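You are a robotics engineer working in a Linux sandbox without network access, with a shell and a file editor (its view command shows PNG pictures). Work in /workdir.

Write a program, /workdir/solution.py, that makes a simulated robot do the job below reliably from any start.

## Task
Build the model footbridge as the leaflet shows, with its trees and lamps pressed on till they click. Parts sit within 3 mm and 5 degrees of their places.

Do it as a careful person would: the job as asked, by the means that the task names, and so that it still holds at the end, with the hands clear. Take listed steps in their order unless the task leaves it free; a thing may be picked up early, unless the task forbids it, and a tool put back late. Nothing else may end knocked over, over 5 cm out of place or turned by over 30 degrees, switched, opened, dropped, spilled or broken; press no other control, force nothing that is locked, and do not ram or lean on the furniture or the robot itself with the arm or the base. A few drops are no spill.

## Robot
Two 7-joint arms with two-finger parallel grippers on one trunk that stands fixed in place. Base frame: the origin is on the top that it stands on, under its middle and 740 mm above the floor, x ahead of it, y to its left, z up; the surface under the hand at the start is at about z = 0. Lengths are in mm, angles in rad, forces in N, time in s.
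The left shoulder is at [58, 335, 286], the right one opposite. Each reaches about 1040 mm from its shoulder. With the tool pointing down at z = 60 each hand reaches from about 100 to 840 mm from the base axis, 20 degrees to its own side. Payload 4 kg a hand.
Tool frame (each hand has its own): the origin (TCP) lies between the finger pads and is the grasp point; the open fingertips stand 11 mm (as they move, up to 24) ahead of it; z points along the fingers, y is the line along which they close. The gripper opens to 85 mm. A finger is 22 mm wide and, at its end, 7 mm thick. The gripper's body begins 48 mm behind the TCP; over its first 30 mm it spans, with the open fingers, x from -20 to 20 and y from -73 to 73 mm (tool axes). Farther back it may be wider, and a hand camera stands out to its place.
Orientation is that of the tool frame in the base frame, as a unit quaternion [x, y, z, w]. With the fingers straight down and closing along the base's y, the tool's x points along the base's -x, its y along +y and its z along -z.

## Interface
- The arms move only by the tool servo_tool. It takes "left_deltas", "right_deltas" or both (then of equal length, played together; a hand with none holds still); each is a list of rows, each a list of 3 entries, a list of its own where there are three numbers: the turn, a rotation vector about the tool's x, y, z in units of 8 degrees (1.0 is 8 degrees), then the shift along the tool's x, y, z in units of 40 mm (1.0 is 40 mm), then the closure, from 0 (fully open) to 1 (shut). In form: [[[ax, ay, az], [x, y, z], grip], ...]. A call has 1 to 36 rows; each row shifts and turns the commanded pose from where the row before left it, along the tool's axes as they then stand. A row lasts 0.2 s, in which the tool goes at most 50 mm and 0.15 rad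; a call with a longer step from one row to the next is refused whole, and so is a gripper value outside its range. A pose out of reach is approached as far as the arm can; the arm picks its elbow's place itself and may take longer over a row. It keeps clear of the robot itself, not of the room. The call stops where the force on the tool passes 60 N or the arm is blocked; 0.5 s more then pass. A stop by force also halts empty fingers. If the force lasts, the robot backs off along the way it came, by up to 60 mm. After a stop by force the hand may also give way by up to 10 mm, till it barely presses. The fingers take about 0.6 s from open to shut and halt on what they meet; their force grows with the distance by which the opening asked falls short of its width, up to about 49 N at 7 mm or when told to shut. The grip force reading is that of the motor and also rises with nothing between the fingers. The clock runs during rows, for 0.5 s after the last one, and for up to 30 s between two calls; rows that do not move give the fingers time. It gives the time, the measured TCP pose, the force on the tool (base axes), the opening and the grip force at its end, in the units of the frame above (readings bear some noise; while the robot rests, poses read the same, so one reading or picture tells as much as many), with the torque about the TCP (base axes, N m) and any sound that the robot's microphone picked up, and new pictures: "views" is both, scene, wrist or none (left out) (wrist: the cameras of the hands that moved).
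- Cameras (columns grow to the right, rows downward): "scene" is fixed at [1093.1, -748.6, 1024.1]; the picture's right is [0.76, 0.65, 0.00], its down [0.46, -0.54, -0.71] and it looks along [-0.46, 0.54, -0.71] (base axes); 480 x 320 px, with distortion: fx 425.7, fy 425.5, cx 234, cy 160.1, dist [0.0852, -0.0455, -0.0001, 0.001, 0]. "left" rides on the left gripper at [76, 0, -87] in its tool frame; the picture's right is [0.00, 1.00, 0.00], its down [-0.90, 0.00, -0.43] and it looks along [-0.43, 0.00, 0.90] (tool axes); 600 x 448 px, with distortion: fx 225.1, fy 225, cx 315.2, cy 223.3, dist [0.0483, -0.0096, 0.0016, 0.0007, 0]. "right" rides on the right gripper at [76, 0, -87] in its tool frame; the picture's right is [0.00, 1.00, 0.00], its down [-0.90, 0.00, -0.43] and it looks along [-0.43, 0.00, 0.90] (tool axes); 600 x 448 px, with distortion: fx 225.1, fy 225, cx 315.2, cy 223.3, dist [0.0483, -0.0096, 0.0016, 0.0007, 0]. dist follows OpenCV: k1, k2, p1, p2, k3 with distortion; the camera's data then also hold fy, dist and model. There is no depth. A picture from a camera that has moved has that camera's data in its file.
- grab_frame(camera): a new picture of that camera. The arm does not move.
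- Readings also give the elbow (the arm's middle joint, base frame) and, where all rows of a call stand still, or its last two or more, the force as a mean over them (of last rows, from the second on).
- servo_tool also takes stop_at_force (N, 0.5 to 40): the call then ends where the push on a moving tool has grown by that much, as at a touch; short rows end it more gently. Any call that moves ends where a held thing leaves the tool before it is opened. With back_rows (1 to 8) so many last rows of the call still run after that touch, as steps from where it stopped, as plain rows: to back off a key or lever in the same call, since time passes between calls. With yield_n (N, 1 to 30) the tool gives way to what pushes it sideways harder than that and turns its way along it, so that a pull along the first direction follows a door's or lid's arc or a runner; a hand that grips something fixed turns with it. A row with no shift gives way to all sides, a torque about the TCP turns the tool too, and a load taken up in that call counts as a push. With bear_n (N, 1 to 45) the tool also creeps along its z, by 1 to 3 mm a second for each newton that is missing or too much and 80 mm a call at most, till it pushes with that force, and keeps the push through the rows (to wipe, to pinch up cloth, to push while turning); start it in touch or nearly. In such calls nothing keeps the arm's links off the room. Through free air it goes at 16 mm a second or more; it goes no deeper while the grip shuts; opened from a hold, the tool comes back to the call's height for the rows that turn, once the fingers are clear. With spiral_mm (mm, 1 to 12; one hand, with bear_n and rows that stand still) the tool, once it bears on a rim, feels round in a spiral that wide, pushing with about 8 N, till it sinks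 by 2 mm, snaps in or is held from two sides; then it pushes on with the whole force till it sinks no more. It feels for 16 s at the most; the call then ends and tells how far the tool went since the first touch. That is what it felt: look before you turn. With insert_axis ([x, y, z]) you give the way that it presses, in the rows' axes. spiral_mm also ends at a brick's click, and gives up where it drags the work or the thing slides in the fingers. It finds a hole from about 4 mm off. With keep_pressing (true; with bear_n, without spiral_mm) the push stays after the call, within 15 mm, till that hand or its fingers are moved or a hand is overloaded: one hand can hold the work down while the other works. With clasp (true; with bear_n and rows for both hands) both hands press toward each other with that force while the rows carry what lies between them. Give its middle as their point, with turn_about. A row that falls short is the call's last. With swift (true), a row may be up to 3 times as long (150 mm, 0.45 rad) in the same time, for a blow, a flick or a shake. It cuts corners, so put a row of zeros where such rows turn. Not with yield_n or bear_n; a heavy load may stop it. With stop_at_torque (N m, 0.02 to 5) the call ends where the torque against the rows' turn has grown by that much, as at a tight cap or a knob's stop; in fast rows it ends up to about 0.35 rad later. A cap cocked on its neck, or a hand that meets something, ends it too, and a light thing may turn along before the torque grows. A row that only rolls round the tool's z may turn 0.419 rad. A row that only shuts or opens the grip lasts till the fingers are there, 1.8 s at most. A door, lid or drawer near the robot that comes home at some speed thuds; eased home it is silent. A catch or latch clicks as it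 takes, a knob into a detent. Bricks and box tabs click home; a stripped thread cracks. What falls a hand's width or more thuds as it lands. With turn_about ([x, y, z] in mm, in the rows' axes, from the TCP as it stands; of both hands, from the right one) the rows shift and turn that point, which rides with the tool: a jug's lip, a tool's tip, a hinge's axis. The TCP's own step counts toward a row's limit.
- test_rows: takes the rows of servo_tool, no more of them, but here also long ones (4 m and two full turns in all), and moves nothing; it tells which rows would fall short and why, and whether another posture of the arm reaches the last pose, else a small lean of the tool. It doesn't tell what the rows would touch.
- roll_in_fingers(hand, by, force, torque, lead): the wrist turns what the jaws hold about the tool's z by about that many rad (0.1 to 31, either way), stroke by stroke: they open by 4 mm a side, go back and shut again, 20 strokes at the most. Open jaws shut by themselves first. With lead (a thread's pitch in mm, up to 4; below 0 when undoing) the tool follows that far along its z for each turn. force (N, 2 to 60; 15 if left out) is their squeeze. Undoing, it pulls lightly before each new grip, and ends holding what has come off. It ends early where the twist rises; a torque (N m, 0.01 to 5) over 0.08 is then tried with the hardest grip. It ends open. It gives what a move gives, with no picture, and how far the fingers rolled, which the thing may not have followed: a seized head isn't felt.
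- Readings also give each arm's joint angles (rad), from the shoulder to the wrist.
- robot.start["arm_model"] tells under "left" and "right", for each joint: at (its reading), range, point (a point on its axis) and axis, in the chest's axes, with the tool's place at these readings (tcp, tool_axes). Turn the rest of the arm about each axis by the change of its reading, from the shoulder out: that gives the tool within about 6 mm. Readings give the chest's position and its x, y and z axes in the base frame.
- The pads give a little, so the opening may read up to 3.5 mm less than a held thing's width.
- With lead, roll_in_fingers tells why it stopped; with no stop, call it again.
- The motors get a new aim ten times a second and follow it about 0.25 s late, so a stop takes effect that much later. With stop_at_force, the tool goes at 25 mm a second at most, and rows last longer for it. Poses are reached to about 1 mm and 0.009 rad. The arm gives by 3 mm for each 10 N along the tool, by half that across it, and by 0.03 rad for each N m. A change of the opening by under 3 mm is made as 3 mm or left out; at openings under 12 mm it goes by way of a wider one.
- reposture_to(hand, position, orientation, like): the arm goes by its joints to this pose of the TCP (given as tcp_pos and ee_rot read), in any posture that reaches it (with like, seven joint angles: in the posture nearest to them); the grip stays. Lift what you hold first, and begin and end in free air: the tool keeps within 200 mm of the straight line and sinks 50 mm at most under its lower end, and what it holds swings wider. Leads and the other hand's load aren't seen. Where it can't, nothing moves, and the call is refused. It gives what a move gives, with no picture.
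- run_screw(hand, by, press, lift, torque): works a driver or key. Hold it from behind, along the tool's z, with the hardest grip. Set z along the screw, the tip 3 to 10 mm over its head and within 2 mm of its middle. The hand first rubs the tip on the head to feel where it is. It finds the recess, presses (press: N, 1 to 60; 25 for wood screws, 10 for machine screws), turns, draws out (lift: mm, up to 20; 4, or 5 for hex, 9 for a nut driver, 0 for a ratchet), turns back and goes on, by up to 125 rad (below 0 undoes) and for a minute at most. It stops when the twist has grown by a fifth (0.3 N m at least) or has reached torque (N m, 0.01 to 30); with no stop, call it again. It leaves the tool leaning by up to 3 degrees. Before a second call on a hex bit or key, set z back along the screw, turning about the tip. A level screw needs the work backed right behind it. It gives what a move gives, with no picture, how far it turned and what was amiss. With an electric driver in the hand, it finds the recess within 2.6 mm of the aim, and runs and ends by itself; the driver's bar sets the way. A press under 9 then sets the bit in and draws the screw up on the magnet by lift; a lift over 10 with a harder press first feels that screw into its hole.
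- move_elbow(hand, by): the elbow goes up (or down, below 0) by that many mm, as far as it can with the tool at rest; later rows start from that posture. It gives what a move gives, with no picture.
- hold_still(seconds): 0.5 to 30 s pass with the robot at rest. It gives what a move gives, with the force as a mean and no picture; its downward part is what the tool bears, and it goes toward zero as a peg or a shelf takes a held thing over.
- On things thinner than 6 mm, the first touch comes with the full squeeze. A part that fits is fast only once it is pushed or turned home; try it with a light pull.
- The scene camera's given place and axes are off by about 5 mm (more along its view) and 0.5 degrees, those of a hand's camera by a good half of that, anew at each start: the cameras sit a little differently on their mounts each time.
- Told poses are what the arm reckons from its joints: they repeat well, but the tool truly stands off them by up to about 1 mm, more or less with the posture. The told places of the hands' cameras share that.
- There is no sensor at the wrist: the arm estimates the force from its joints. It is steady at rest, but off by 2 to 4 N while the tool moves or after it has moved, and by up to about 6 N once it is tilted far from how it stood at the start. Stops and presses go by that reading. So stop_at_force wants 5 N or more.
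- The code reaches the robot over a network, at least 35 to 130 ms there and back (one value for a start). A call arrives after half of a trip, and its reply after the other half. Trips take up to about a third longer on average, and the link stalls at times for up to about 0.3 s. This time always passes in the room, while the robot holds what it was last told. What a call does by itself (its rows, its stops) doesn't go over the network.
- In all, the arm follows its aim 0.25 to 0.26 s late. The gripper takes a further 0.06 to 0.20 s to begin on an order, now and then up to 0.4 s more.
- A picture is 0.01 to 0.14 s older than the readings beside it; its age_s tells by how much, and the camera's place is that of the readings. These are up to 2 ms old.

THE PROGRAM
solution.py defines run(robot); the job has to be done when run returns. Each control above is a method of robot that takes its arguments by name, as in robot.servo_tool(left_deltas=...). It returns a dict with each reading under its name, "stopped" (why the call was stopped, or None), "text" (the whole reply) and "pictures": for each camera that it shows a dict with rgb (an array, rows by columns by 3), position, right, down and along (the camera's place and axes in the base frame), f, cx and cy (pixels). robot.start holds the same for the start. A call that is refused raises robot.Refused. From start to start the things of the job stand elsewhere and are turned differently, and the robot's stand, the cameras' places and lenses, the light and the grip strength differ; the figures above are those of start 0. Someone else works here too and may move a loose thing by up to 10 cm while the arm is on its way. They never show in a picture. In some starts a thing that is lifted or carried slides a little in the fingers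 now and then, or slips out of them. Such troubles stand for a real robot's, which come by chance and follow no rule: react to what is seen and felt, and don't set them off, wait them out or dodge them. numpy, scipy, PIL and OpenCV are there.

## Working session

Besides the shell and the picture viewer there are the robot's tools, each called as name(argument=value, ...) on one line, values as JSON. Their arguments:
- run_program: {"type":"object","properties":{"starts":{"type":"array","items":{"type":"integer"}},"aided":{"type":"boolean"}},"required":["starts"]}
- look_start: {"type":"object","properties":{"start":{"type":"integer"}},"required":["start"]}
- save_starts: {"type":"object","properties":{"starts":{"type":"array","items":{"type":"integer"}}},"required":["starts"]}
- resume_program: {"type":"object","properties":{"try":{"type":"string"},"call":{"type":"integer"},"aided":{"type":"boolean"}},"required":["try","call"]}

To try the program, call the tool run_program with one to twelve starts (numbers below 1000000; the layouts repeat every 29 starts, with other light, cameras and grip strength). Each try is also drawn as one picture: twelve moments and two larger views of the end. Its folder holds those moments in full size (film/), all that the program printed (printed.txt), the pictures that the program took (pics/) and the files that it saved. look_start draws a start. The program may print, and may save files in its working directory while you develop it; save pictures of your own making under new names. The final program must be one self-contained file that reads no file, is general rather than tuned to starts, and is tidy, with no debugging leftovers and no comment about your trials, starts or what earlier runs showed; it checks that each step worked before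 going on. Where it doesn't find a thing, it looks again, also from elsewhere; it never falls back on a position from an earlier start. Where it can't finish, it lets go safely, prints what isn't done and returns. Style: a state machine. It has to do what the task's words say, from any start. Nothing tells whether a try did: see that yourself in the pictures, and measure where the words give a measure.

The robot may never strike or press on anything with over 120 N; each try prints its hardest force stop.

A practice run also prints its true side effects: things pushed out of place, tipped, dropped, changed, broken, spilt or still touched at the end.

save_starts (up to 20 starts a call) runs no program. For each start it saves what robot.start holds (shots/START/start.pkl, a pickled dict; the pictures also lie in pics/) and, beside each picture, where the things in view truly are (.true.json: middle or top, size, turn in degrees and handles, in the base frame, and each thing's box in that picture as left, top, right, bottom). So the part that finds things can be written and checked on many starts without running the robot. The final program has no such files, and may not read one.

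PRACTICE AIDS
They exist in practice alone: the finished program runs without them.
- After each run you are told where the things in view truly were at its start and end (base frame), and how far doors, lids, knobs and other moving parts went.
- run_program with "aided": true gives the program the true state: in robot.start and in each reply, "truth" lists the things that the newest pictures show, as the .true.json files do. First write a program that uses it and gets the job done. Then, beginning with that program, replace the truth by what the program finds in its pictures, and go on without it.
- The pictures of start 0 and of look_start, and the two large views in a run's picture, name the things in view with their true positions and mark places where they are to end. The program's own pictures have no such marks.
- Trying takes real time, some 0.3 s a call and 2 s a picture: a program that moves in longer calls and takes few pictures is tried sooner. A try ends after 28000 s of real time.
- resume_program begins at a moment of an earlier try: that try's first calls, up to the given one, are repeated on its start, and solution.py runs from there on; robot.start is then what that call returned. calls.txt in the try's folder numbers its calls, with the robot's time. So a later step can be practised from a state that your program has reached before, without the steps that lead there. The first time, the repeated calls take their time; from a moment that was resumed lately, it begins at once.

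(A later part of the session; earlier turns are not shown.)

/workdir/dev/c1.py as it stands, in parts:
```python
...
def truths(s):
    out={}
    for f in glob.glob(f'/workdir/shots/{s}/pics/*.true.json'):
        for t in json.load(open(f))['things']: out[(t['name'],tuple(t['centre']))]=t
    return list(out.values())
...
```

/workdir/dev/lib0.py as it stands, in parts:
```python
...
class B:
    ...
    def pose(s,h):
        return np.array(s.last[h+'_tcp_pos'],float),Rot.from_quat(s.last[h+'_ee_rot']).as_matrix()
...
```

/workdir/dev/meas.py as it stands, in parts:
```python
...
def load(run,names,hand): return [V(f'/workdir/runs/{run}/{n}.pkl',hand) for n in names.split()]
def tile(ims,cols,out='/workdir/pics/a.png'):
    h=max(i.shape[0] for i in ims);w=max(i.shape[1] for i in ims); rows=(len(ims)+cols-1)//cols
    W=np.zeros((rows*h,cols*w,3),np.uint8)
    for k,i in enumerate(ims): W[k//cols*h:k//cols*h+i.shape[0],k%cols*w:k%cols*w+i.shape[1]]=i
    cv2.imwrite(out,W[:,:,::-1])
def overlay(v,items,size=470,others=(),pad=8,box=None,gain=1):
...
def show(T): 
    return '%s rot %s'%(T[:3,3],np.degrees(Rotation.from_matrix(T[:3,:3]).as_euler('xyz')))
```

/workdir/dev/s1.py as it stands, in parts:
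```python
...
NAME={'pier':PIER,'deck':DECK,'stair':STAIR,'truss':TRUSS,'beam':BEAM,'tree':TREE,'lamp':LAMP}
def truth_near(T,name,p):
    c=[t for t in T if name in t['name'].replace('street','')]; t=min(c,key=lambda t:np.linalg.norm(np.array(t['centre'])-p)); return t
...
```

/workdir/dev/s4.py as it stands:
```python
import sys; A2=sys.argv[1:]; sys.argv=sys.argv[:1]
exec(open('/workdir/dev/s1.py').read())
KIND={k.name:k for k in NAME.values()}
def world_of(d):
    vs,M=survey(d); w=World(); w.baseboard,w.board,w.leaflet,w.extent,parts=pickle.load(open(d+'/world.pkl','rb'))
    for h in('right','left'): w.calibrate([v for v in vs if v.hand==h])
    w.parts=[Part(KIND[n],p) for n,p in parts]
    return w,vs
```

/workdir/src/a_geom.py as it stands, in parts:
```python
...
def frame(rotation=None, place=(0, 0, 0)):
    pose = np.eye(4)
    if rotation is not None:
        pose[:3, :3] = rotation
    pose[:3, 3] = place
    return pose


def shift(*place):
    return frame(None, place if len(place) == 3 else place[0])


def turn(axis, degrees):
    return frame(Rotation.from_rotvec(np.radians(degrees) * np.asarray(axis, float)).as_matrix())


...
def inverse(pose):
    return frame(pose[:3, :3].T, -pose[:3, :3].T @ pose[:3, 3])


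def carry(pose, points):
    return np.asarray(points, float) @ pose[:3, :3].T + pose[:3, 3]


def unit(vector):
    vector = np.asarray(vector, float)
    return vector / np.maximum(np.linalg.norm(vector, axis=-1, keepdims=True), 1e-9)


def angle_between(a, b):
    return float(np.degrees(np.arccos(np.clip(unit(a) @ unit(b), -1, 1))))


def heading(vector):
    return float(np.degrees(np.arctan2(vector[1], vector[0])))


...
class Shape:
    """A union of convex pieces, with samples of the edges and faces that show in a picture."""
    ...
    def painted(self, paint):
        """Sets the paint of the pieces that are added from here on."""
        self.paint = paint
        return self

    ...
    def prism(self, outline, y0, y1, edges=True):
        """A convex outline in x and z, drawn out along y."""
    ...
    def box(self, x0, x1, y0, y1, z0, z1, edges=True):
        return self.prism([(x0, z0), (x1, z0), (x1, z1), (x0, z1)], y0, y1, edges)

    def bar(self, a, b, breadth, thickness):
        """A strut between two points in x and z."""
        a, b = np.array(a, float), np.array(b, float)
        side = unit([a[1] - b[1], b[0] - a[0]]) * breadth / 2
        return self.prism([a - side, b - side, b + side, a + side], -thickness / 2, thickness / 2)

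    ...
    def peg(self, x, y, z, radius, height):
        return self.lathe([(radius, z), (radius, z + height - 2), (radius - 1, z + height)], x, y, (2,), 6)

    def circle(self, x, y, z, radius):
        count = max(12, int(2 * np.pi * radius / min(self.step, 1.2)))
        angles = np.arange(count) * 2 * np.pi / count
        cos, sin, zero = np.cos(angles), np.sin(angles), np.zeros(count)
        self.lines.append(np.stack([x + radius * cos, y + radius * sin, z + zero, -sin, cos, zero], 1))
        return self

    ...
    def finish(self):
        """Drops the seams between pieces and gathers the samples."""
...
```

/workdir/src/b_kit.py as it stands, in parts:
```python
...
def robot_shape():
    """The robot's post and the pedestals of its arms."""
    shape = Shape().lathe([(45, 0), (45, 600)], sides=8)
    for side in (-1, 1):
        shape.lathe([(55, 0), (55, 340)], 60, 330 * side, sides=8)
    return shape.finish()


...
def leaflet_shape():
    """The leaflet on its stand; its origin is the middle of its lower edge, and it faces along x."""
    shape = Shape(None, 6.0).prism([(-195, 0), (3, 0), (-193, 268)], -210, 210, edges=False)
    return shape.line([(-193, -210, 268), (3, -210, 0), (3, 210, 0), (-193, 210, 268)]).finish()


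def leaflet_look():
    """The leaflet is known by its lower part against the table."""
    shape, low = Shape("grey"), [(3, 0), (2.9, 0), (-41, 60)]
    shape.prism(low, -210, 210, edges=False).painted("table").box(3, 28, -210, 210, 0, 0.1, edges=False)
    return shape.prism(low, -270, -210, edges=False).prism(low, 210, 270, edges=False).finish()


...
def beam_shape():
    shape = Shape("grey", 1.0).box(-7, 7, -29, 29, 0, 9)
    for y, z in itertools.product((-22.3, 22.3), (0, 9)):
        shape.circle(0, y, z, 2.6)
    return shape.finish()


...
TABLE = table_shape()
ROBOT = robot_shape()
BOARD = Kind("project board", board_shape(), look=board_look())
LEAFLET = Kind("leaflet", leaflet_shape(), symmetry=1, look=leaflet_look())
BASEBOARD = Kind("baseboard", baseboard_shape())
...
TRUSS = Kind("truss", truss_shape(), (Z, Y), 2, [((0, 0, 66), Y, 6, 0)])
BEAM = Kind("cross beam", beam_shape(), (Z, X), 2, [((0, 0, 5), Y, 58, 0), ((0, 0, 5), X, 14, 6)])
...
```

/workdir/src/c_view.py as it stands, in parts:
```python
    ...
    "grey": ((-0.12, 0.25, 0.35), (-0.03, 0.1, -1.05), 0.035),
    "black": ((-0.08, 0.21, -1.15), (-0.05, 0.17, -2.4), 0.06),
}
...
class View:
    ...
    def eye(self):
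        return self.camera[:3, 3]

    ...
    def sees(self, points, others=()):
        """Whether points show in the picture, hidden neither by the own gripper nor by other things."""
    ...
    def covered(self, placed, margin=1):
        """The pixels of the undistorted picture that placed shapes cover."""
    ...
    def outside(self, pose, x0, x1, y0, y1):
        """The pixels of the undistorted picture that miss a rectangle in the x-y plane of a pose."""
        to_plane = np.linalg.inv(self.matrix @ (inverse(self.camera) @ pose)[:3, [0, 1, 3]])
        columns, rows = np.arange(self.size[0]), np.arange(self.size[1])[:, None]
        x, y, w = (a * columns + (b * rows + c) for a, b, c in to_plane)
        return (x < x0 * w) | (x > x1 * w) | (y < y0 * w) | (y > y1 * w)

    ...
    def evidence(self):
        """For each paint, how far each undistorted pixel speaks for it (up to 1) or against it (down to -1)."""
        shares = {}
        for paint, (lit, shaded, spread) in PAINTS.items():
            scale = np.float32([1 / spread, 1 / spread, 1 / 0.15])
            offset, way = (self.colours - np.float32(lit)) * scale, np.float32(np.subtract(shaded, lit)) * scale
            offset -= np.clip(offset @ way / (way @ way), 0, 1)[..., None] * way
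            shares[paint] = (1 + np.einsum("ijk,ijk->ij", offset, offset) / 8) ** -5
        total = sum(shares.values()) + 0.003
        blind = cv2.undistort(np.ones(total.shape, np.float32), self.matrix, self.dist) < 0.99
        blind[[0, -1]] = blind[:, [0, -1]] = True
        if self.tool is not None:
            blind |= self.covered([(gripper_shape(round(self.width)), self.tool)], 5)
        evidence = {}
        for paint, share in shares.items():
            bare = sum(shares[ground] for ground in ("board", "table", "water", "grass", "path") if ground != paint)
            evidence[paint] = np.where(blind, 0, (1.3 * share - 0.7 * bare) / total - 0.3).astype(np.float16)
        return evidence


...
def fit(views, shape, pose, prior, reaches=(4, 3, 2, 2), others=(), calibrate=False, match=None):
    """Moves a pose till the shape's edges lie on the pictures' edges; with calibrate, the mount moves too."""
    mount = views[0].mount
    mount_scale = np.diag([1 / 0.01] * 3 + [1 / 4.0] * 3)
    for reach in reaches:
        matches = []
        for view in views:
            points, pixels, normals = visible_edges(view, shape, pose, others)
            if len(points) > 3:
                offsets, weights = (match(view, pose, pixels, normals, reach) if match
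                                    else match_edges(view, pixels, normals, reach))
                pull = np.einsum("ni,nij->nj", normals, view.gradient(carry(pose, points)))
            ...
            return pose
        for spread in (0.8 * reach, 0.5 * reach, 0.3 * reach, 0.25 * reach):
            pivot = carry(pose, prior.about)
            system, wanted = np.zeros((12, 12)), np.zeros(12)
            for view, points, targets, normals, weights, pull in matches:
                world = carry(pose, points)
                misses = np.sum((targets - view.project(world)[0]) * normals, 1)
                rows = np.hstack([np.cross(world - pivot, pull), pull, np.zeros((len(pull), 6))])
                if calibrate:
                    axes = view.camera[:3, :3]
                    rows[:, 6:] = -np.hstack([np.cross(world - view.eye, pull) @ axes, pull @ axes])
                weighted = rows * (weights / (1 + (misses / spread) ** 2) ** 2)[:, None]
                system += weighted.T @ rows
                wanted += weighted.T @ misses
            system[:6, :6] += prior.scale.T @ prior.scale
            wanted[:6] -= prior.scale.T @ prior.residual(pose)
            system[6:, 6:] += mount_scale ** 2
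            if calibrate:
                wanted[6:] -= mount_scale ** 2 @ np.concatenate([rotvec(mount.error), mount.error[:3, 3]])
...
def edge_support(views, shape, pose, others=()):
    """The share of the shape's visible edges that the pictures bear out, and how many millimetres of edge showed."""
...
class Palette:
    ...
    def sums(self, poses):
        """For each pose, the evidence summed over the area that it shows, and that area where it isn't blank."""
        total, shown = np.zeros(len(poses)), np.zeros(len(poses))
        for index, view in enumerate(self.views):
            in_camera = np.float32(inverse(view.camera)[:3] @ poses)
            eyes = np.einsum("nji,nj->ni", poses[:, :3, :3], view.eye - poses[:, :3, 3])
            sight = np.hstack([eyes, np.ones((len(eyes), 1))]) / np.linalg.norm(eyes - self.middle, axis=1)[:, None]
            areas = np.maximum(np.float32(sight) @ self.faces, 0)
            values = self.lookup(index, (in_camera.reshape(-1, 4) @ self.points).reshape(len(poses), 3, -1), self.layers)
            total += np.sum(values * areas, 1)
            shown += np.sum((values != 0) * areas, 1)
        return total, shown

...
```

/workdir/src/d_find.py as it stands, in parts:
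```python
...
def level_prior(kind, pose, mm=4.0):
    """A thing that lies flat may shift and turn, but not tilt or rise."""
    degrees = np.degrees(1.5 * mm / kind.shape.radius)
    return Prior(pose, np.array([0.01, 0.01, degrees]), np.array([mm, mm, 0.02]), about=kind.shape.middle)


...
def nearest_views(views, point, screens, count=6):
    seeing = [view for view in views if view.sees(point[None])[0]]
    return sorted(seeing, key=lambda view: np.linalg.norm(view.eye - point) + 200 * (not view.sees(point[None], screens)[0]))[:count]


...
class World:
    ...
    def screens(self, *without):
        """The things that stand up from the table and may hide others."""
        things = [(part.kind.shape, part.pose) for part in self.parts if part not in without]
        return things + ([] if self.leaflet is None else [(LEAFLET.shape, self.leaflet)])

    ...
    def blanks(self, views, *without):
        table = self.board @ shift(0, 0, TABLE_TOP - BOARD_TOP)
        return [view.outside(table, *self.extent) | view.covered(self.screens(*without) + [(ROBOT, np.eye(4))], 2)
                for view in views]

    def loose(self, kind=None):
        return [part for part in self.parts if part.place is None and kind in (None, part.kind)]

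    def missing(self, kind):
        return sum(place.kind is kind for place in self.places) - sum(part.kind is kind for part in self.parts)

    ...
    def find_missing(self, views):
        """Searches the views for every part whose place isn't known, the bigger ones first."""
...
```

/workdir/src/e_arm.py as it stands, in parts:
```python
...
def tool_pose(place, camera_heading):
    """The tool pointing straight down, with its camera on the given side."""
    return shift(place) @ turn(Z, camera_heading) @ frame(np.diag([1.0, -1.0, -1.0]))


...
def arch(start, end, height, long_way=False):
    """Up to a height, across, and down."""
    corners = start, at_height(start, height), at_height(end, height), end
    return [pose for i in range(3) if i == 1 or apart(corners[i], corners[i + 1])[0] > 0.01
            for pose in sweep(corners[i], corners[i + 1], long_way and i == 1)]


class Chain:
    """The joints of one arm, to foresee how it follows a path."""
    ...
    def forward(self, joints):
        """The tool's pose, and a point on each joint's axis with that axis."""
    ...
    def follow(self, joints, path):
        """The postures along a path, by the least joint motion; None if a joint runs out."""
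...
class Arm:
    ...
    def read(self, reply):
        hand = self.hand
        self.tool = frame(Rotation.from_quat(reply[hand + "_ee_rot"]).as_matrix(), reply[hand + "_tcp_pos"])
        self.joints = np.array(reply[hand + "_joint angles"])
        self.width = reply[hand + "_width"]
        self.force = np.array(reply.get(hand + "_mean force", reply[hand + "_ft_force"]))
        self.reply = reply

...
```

View /workdir/pics/a.png

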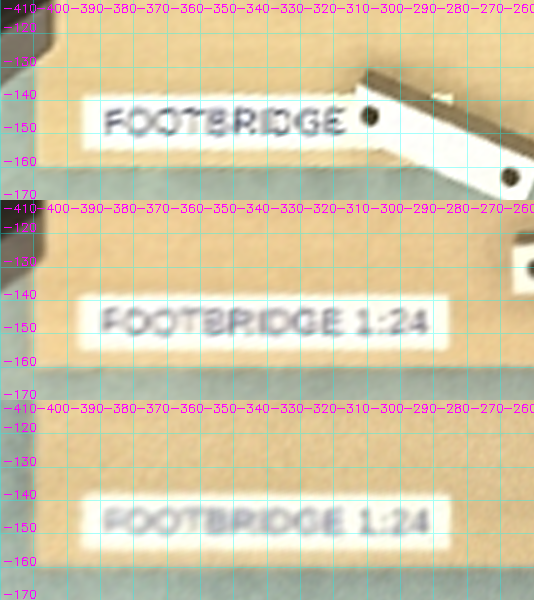

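```bash
cd /workdir && python3 - <<'E'
p='src/b_kit.py'; s=open(p).read()
s=s.replace('''ROBOT = robot_shape()
''','''ROBOT = robot_shape()
LABEL = Shape().box(-386, -274, -156, -138, 0, 0.1, edges=False).finish()
''')
s=s.replace('''shape = Shape("grey", 1.0).box(-7, 7, -29, 29, 0, 9)''','''shape = Shape("white", 1.0).box(-7, 7, -29, 29, 0, 9)''')
open(p,'w').write(s)
p='src/c_view.py'; s=open(p).read()
s=s.replace('''    "black": (''','''    "white": ((-0.12, 0.25, 0.35), (-0.08, 0.14, -0.15), 0.04),
    "black": (''')
s=s.replace('''            total += np.sum(values * areas, 1)
''','''            if self.paints == ["white"]:
                areas *= poses[:, 2, :3] @ unit(self.faces[:3].T).T > 0.6
            total += np.sum(values * areas, 1)
''')
s=s.replace('''        total = sum(shares.values()) + 0.003
''','''        total = sum(shares.values()) - np.minimum(shares["grey"], shares["white"]) + 0.003
''')
s=s.replace('''    mount = views[0].mount
    mount_scale''','''    mount_scale''')
s=s.replace('''            if calibrate:
                wanted[6:] -= mount_scale''','''            if calibrate:
                mount = views[0].mount
                wanted[6:] -= mount_scale''')
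open(p,'w').write(s)
p='src/d_find.py'; s=open(p).read()
s=s.replace('''        return [view.outside(table, *self.extent) | view.covered(self.screens(*without) + [(ROBOT, np.eye(4))], 2)
                for view in views]''','''        known = self.screens(*without) + [(ROBOT, np.eye(4)), (LABEL, self.board)]
        return [view.outside(table, *self.extent) | view.covered(known, 2) for view in views]''')
open(p,'w').write(s)
E
cat > dev/s5.py <<'E'
exec(open('/workdir/dev/s4.py').read())
# re-find one kind with the rest of the world as saved
n=A2[0]; k=NAME[n]
for d in A2[1:]:
    s=int(d.split('start')[1]); T=truths(s); w,vs=world_of(d); t0=time.time()
    w.parts=[p for p in w.parts if p.kind is not k]; w.find_missing(vs[2:])
    line='%2d %.0fs'%(s,time.time()-t0)
    for p in w.loose(k):
        t=truth_near(T,n,p.middle); e=np.linalg.norm(p.middle-t['centre']); te=abs(angle_between(p.pose[:3,2],Z)-t['tilt'])
        if n=='beam': te=min(te,abs(180-te-2*t['tilt']))
        line+=' %.2f/c%.2f'%(p.seen.support,p.seen.colour)+(' BAD(%.0f,%.0f)'%(e,te) if e>3 or te>3 else '')
    print(line+' MISS'*w.missing(k))
    pickle.dump((w.baseboard,w.board,w.leaflet,w.extent,[(p.kind.name,p.pose) for p in w.parts]),open(d+'/world.pkl','wb'))
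E
export OMP_NUM_THREADS=1; time (ls -d runs/00[56]_* | xargs -P2 -I{} python3 dev/s5.py beam {})
```

```text
 0 6s 0.82/c0.88 0.79/c0.87 0.80/c0.90
17 7s 0.61/c0.93 0.74/c0.85 0.49/c0.92 BAD(502,90)
11 16s 0.80/c0.62 0.79/c0.64 0.78/c0.54
 1 5s 0.79/c0.85 0.80/c0.90 0.80/c0.93
10 6s 0.83/c0.87 0.76/c0.95 0.83/c0.94
18 9s 0.74/c0.77 0.59/c0.66 0.69/c0.92
20 6s 0.76/c0.87 0.64/c0.82 BAD(1,180) 0.73/c0.94
22 5s 0.68/c0.86 0.62/c0.87 0.74/c0.94
23 6s 0.76/c0.85 0.74/c0.85 0.76/c0.92
24 6s 0.71/c0.83 0.66/c0.88 BAD(1,8) 0.71/c0.90
25 7s 0.67/c0.92 0.72/c0.91 0.69/c0.92
26 6s 0.78/c0.86 0.79/c0.86 0.77/c0.92
 8 6s 0.76/c0.89 0.69/c0.89 0.72/c0.95
real	0m54.242s
user	1m40.917s
sys	0m3.795s
```

```bash
cd /workdir && cat > /tmp/t.py <<'E'
exec(open('/workdir/dev/s4.py').read())
w,vs=world_of('runs/005_start17')
print([p.middle for p in w.loose(BEAM)],[ (t['centre'],t['tilt']) for t in truths(17) if 'beam' in t['name']])
ims=[overlay(v,[(p.kind.shape,p.pose) for p in w.loose(BEAM)],500,box=(300,224,300))[60:440] for v in vs[2:]]
tile(ims[:15],3)
E
python3 /tmp/t.py
```

```text
[array([ 608.34, -424.44,   16.51]), array([ 572.55, -326.47,   16.5 ]), array([222.2 ,  32.71,  19.  ])] [([670.0, -460.0, 17.0], 0), ([572.0, -327.0, 17.0], 0), ([608.0, -425.0, 17.0], 0)]
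```

View /workdir/pics/a.png

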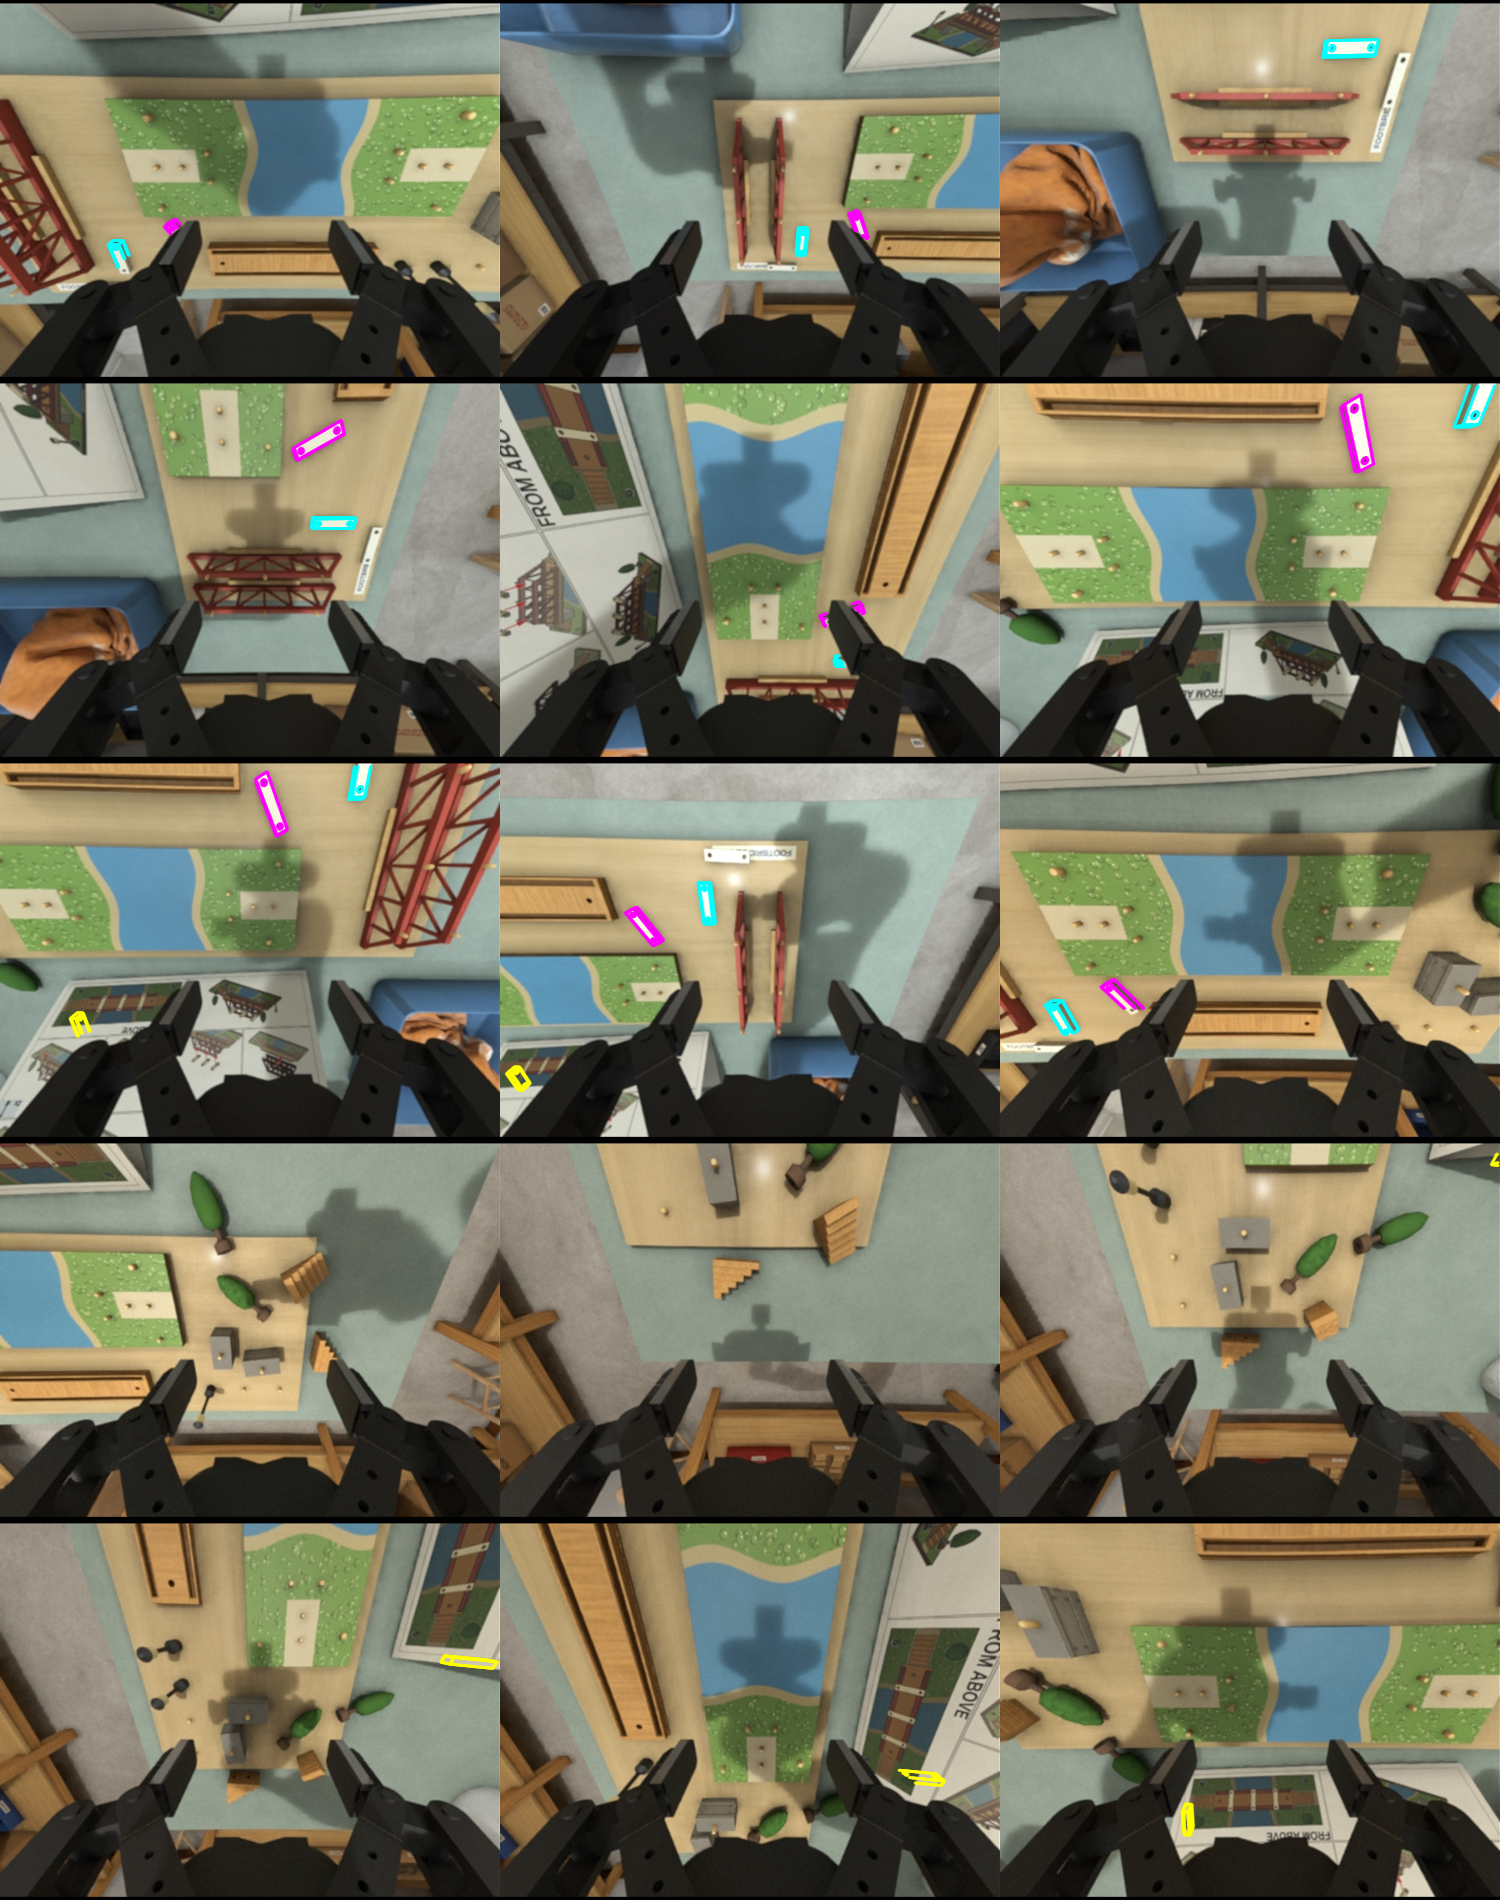

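```bash
cd /workdir && cat > /tmp/t.py <<'E'
exec(open('/workdir/dev/s4.py').read())
ims=[]
for d,names in (('runs/005_start17',('r2','r5','r7','l13','l14')),('runs/006_start8',('r0','r5','r7','l1'))):
    w,vs=world_of(d); s=int(d.split('start')[1])
    print(show(w.leaflet),[t for t in truths(s) if 'leaflet' in t['name']])
    for v in vs:
        if v.name in names: ims.append(overlay(v,[(LEAFLET.shape,w.leaflet)],560,box=(300,224,300))[65:495])
tile(ims,3)
E
python3 /tmp/t.py
```

```text
[ 322.98 -187.58    0.04] rot [ 0.01 -0.    2.52] []
[296.82  -2.51   0.11] rot [-0.03 -0.   12.45] []
```

View /workdir/pics/a.png

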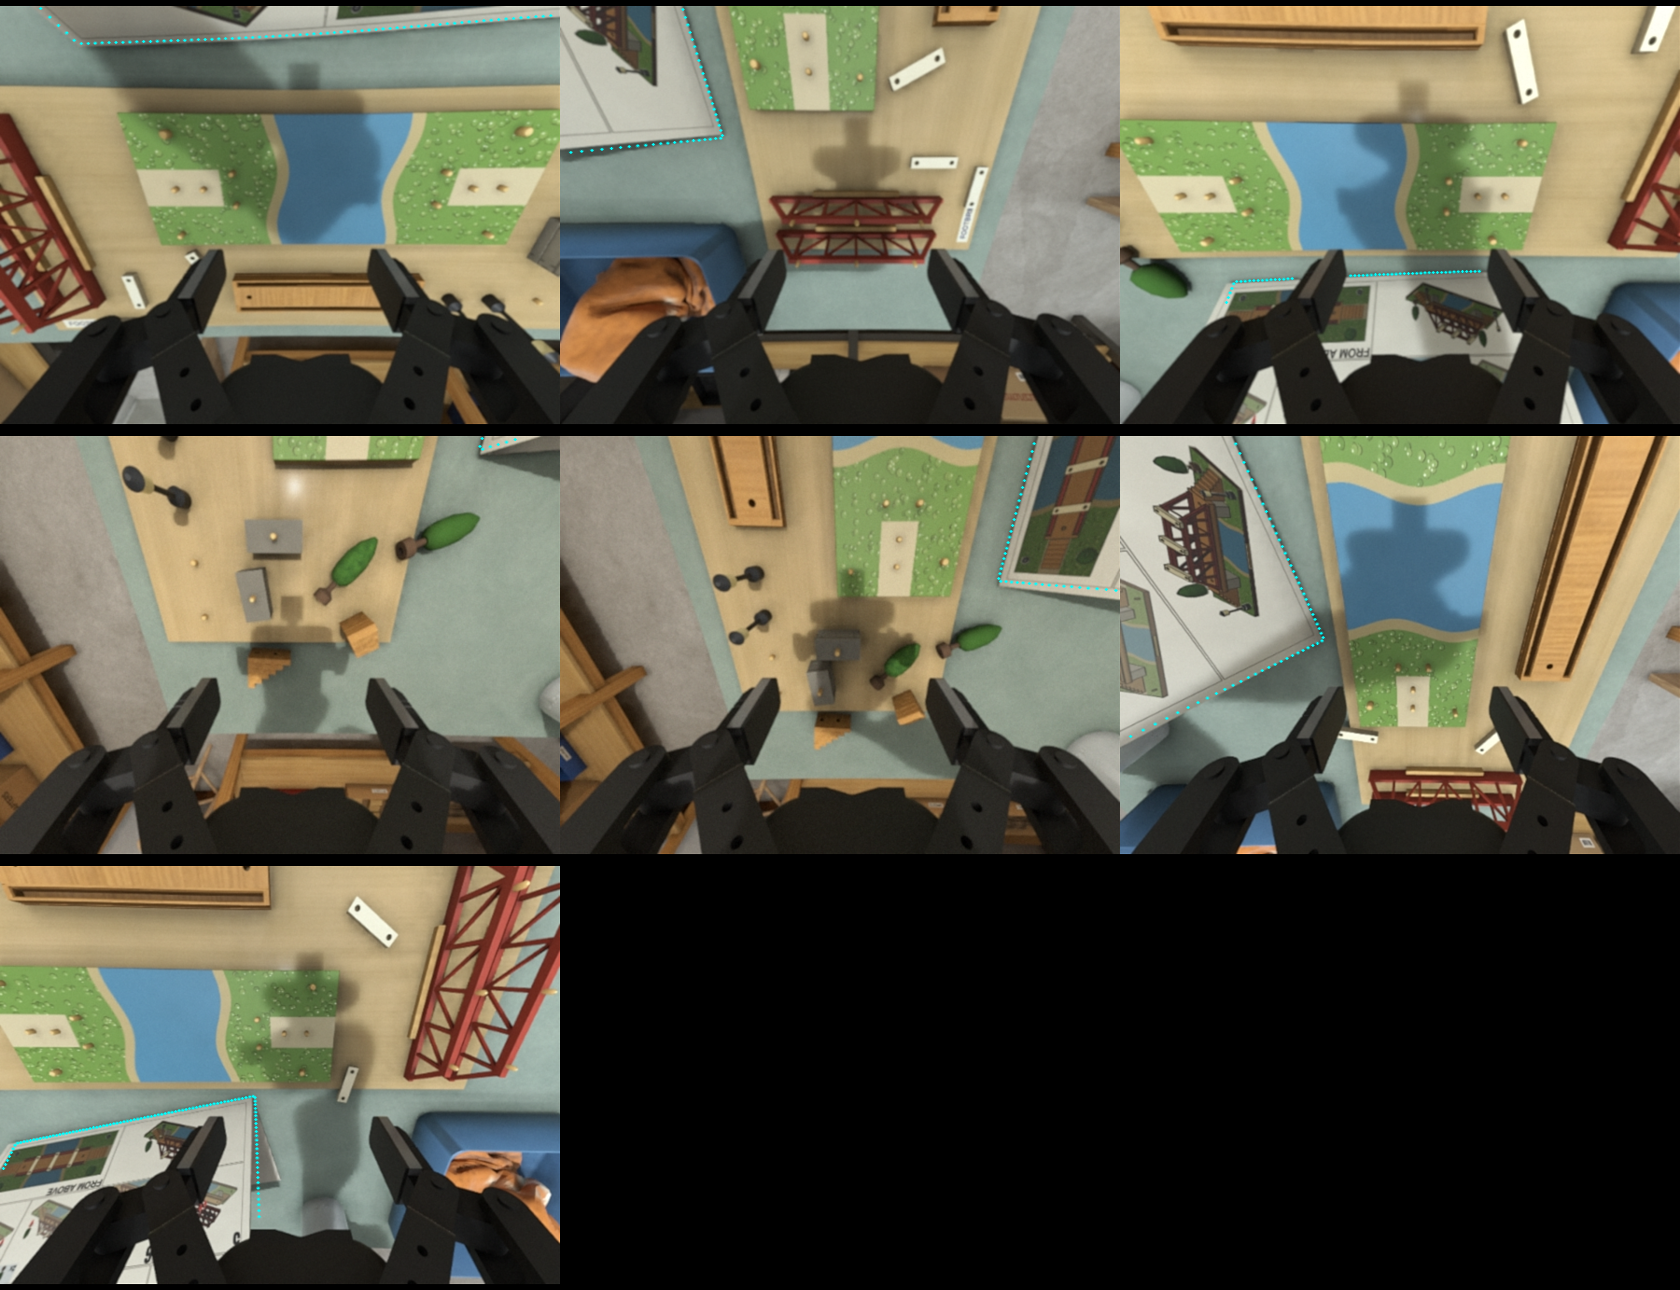

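```bash
cd /workdir && python3 - <<'E'
p='src/b_kit.py'; s=open(p).read()
s=s.replace('''prism([(-195, 0), (3, 0), (-193, 268)], -210, 210, edges=False)
    return shape.line([(-193, -210, 268), (3, -210, 0), (3, 210, 0), (-193, 210, 268)]).finish()''','''prism([(-195, 0), (3, 0), (-193, 268)], -228, 228, edges=False)
    return shape.line([(-193, -216, 268), (3, -216, 0), (3, 216, 0), (-193, 216, 268)]).finish()''')
s=s.replace('''shape.prism(low, -210, 210, edges=False).painted("table").box(3, 28, -210, 210, 0, 0.1, edges=False)
    return shape.prism(low, -270, -210, edges=False).prism(low, 210, 270, edges=False).finish()''','''shape.prism(low, -216, 216, edges=False).painted("table").box(3, 28, -216, 216, 0, 0.1, edges=False)
    return shape.prism(low, -276, -216, edges=False).prism(low, 216, 276, edges=False).finish()''')
open(p,'w').write(s)
E
cat > /tmp/t.py <<'E'
exec(open('/workdir/dev/s4.py').read())
ims=[]
for d in ('runs/005_start0','runs/006_start10','runs/006_start23'):
    w,vs=world_of(d)
    for p in w.loose(TRUSS):
        print(show(inverse(w.board)@p.pose))
    p=max(w.loose(TRUSS),key=lambda p:p.pose[1,3])
    best=sorted([v for v in vs if v.sees(carry(p.pose,[(-118,0,0),(118,0,0),(0,0,85)])).all()],key=lambda v:-abs(unit(v.eye-p.middle)@p.pose[:3,1])/np.linalg.norm(v.eye-p.middle))[:1]
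    for v in best:
        sgn=np.sign((v.eye-p.middle)@p.pose[:3,1])
        T=p.pose@shift(0,3*sgn,0)@turn(X,90)
        im=og(v,T,-125,125,-5,95,0.16,10,1.2)
        e=TRUSS.shape.edges; e=e[np.abs(e[:,1]-3*sgn)<0.7]
        for x,_,z in e[:,:3]: cv2.circle(im,(int((x+125)/0.16),int((95-z)/0.16)),2,(255,255,0),-1)
        ims.append(im)
tile(ims,1)
E
python3 /tmp/t.py
```

```text
[-364.9    20.06    0.02] rot [ -0.01   0.   -89.94]
[-309.22   19.91    2.16] rot [ 0.09  0.02 90.1 ]
[-310.04   19.6     0.  ] rot [ -0.01   0.   -90.01]
[-365.37   20.09   -0.  ] rot [ -0.01   0.   -90.07]
[-310.31   19.66    0.01] rot [ -0.     0.   -90.01]
[-365.47   20.05   -0.  ] rot [ 0.   -0.   90.04]
```

View /workdir/pics/a.png

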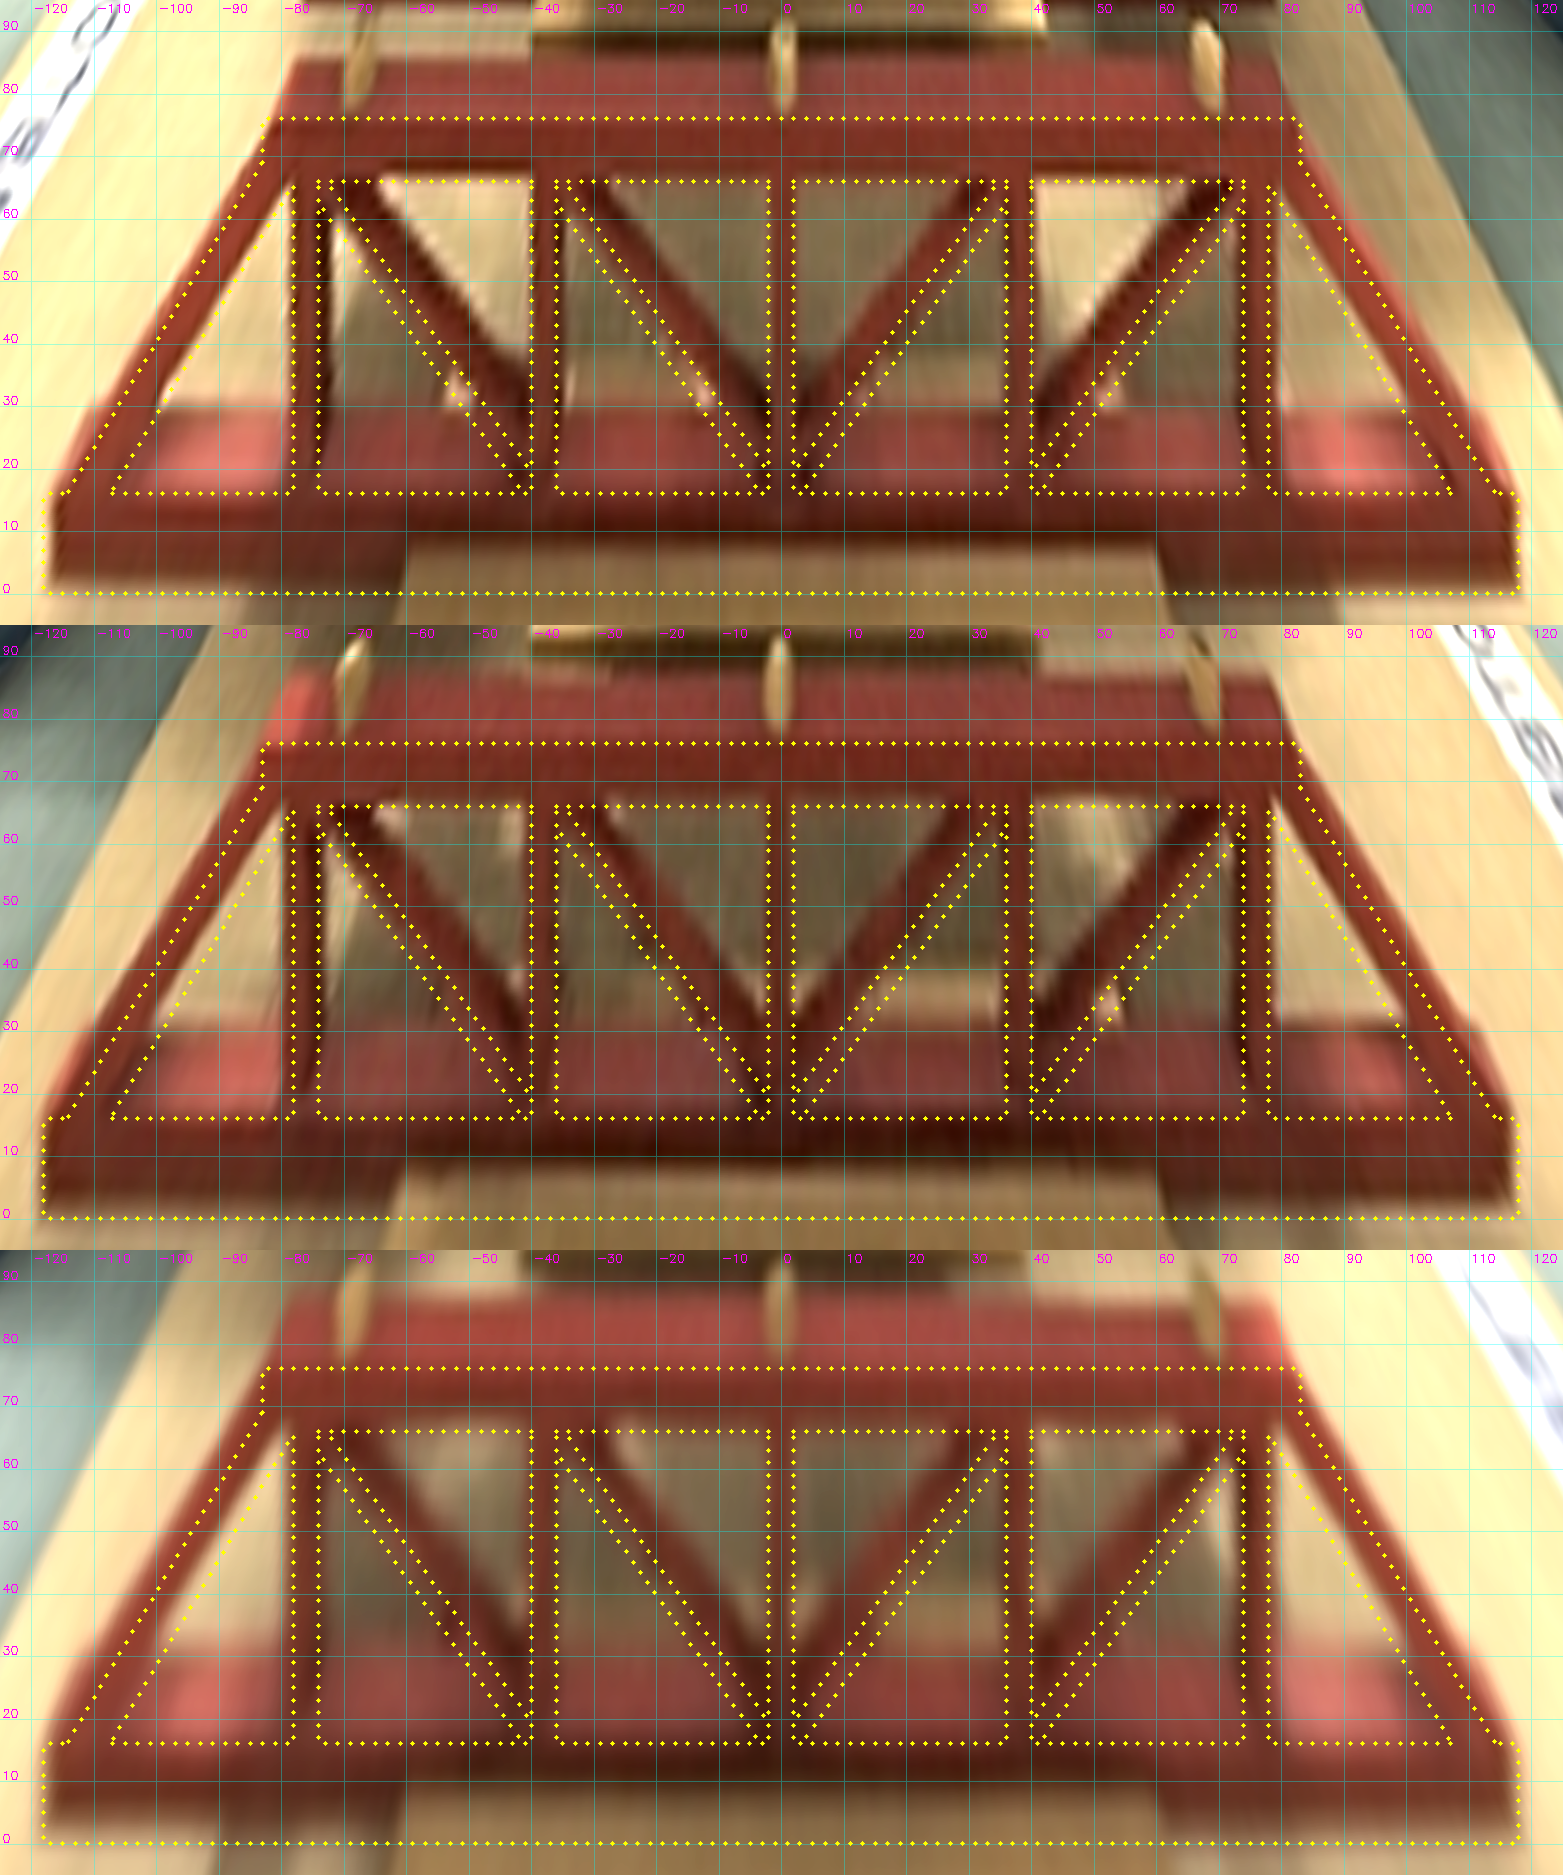

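```bash
cd /workdir && cat > /tmp/t.py <<'E'
exec(open('/workdir/dev/s4.py').read())
def build(p):
    g=lambda k:p[k]; t=g('t')/2
    shape = Shape("red").box(-g('L'), g('L'), -t, t, g('z0'), g('hb')).box(-g('Lt'), g('Lt'), -t, t, g('ht'), g('H'))
    for x in (-2,-1,0,1,2): shape.bar((x*g('s'), g('hb')-1), (x*g('s'), g('ht')+1), g('pb'), g('pt'))
    for end in (-1, 1):
        shape.bar((g('e0') * end, 12), (g('e1') * end, 70), g('eb'), g('et'))
        for i in (0,1): shape.bar(((i*g('s')+g('d1')) * end, 70), ((i*g('s')+g('d0')) * end, 12), g('db'), g('dt'))
    shape.painted(None)
    for x in (-1, 0, 1): shape.peg(x*g('px'), 0, g('H'), g('pr'), g('ph'))
    return shape.finish()
P=dict(t=6,L=118,z0=0,hb=16,Lt=83,ht=66,H=76,s=38,pb=4,pt=5.9,e0=113.2,e1=79,eb=6,et=5.9,d0=-1.4,d1=39.4,db=3,dt=5,px=68,pr=2,ph=9)
data=[]
for d in ('runs/005_start0','runs/006_start10','runs/006_start23','runs/006_start8'):
    w,vs=world_of(d); T=w.loose(TRUSS)
    for p in T:
        q=inverse(w.board)@p.pose; x=-365 if q[0,3]<-340 else -310
        pose=shift(*p.pose[:2,3],12)@turn(Z,heading(p.pose[:3,0])); others=w.screens(p)+[(BOARD.shape,w.board)]
        data.append([nearest_views(vs[2:],p.middle,[],4),pose,w.screens(p)])
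def score(P,refit=False):
    sh=build(P); tot=0; n=0
    for e in data:
        if refit: e[1]=fit(e[0],sh,e[1],level_prior(TRUSS,e[1],1),(2,2),e[2])
        s,l=edge_support(e[0],sh,e[1],e[2]); tot+=s*l; n+=l
    return tot-0.45*n,tot/n
for rnd,step in enumerate((0.8,0.5,0.3)):
    print(score(P,True),flush=True)
    for k in P:
        c=[P[k]+step*i for i in (-2,-1,0,1,2)]
        if k in('pt','et','dt'): c=[v for v in c if v<P['t']+0.01] or [P['t']-0.1]
        if k in('pr',): c=[v for v in c if v>1.2]
        P[k]=round(max(c,key=lambda v:score({**P,k:v})[0]),2)
    print(P,flush=True)
print(score(P,True))
E
OMP_NUM_THREADS=1 timeout 560 python3 /tmp/t.py
```

```text
(np.float64(4508.767770342056), np.float64(0.5112620963931365))
{'t': 6.0, 'L': 118.0, 'z0': 1.6, 'hb': 16.8, 'Lt': 83.0, 'ht': 66.8, 'H': 76.0, 's': 38.8, 'pb': 4.0, 'pt': 4.3, 'e0': 114.8, 'e1': 80.6, 'eb': 6.0, 'et': 5.1, 'd0': 0.2, 'd1': 41.0, 'db': 2.2, 'dt': 4.2, 'px': 69.6, 'pr': 2.0, 'ph': 9.8}
(np.float64(11995.780496500454), np.float64(0.6157058859611623))
{'t': 6.0, 'L': 118.0, 'z0': 2.1, 'hb': 17.3, 'Lt': 83.0, 'ht': 66.8, 'H': 76.0, 's': 38.8, 'pb': 4.0, 'pt': 4.3, 'e0': 115.8, 'e1': 81.1, 'eb': 6.0, 'et': 5.1, 'd0': -0.8, 'd1': 40.0, 'db': 1.2, 'dt': 4.7, 'px': 70.1, 'pr': 2.0, 'ph': 9.8}
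(np.float64(14723.828551398186), np.float64(0.6543330171722528))
{'t': 6.0, 'L': 117.7, 'z0': 2.1, 'hb': 17.3, 'Lt': 83.0, 'ht': 66.8, 'H': 76.3, 's': 38.8, 'pb': 4.0, 'pt': 4.3, 'e0': 116.1, 'e1': 81.1, 'eb': 6.0, 'et': 5.4, 'd0': -1.4, 'd1': 40.0, 'db': 0.6, 'dt': 5.0, 'px': 70.1, 'pr': 2.0, 'ph': 9.5}
(np.float64(15582.413819284317), np.float64(0.6639031108511464))
```

```bash
cd /workdir && python3 - <<'E'
s=open('/tmp/t.py').read()
s=s[:s.index('for rnd,step')]
s+='''
P.update({'t': 6.0, 'L': 118, 'z0': 2, 'hb': 17, 'Lt': 83.0, 'ht': 67, 'H': 76, 's': 39, 'pb': 4.0, 'pt': 4, 'e0': 116, 'e1': 81, 'eb': 6.0, 'et': 5.4, 'd0': -1.4, 'd1': 40.0, 'db': 3, 'dt': 3, 'px': 70, 'pr': 2.0, 'ph': 10})
print(score(P,True))
for b in (2,2.5,3,3.5,4):
    print(b,[round(score({**P,'db':b,'dt':b,'d0':d0,'d1':d1})[1],3) for d0,d1 in ((-2.5,40),(-1.4,40),(0,39),(-1.4,39),(-2.5,38),(-3.5,38),(0,41))],flush=True)
for k,vals in (('s',(38.5,39,39.33)),('hb',(16,17,18)),('ht',(66,67,68)),('Lt',(81,82,83,84)),('px',(69,70,71))): print(k,[round(score({**P,k:v})[1],3) for v in vals])
'''
open('/tmp/t2.py','w').write(s)
E
OMP_NUM_THREADS=1 timeout 560 python3 /tmp/t2.py
cat > /tmp/t3.py <<'E'
exec(open('/workdir/dev/meas.py').read())
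st=pickle.load(open('/workdir/shots/0/start.pkl','rb'))
for hand,side in(('left',1),('right',-1)):
    ch=Chain(st['arm_model'][hand], frame(np.array(st["chest axes"]).T, st["chest position"]))
    print(hand,ch.points,ch.axes)
    q=np.array(st[hand+'_joint angles']); t=ch.forward(q)[0]
    for lw in (0,1):
        r=ch.follow(q,arch(t,tool_pose((330,450*side,320),0),320,lw))
        if r: print(r[-1])
E
python3 /tmp/t3.py
```

```text
(np.float64(14178.146121832284), np.float64(0.6470664960085659))
2 [np.float64(0.624), np.float64(0.623), np.float64(0.62), np.float64(0.623), np.float64(0.622), np.float64(0.62), np.float64(0.622)]
2.5 [np.float64(0.646), np.float64(0.641), np.float64(0.631), np.float64(0.638), np.float64(0.63), np.float64(0.622), np.float64(0.624)]
3 [np.float64(0.654), np.float64(0.647), np.float64(0.637), np.float64(0.646), np.float64(0.633), np.float64(0.622), np.float64(0.625)]
3.5 [np.float64(0.642), np.float64(0.639), np.float64(0.635), np.float64(0.64), np.float64(0.631), np.float64(0.623), np.float64(0.626)]
4 [np.float64(0.625), np.float64(0.627), np.float64(0.627), np.float64(0.628), np.float64(0.628), np.float64(0.628), np.float64(0.629)]
s [np.float64(0.63), np.float64(0.647), np.float64(0.629)]
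hb [np.float64(0.633), np.float64(0.647), np.float64(0.641)]
ht [np.float64(0.641), np.float64(0.647), np.float64(0.637)]
Lt [np.float64(0.642), np.float64(0.644), np.float64(0.647), np.float64(0.645)]
px [np.float64(0.64), np.float64(0.647), np.float64(0.642)]
left [[ 59.9 330.1 157.6]
 [ 57.8 335.  285.9]
 [105.2 362.5 489.1]
 [152.3 378.6 693.6]
 [319.1 269.8 631.8]
 [405.3 217.1 599.8]
 [405.2 217.  432.3]] [[ 0.    0.   -1.  ]
 [-0.4   0.92  0.  ]
 [ 0.24  0.1   0.97]
 [ 0.45  0.87 -0.2 ]
 [ 0.81 -0.5  -0.3 ]
 [ 0.52  0.85  0.  ]
 [ 0.    0.   -1.  ]]
[-0.84 -0.01 -0.4   1.83 -0.01  1.32  0.43]
right [[  59.9 -329.9  157.6]
 [  60.9 -335.2  285.9]
 [ 130.7 -327.9  484.4]
 [ 195.6 -309.3  683.7]
 [ 359.  -182.1  659.3]
 [ 443.8 -119.9  646.4]
 [ 443.8 -119.7  478.9]] [[ 0.    0.    1.  ]
 [-0.19  0.98  0.  ]
 [-0.33 -0.06 -0.94]
 [-0.57  0.81  0.14]
 [-0.8  -0.59  0.12]
 [-0.59  0.81 -0.  ]
 [-0.   -0.    1.  ]]
[-0.27 -0.03  0.15  1.85  0.    1.32  0.42]
```

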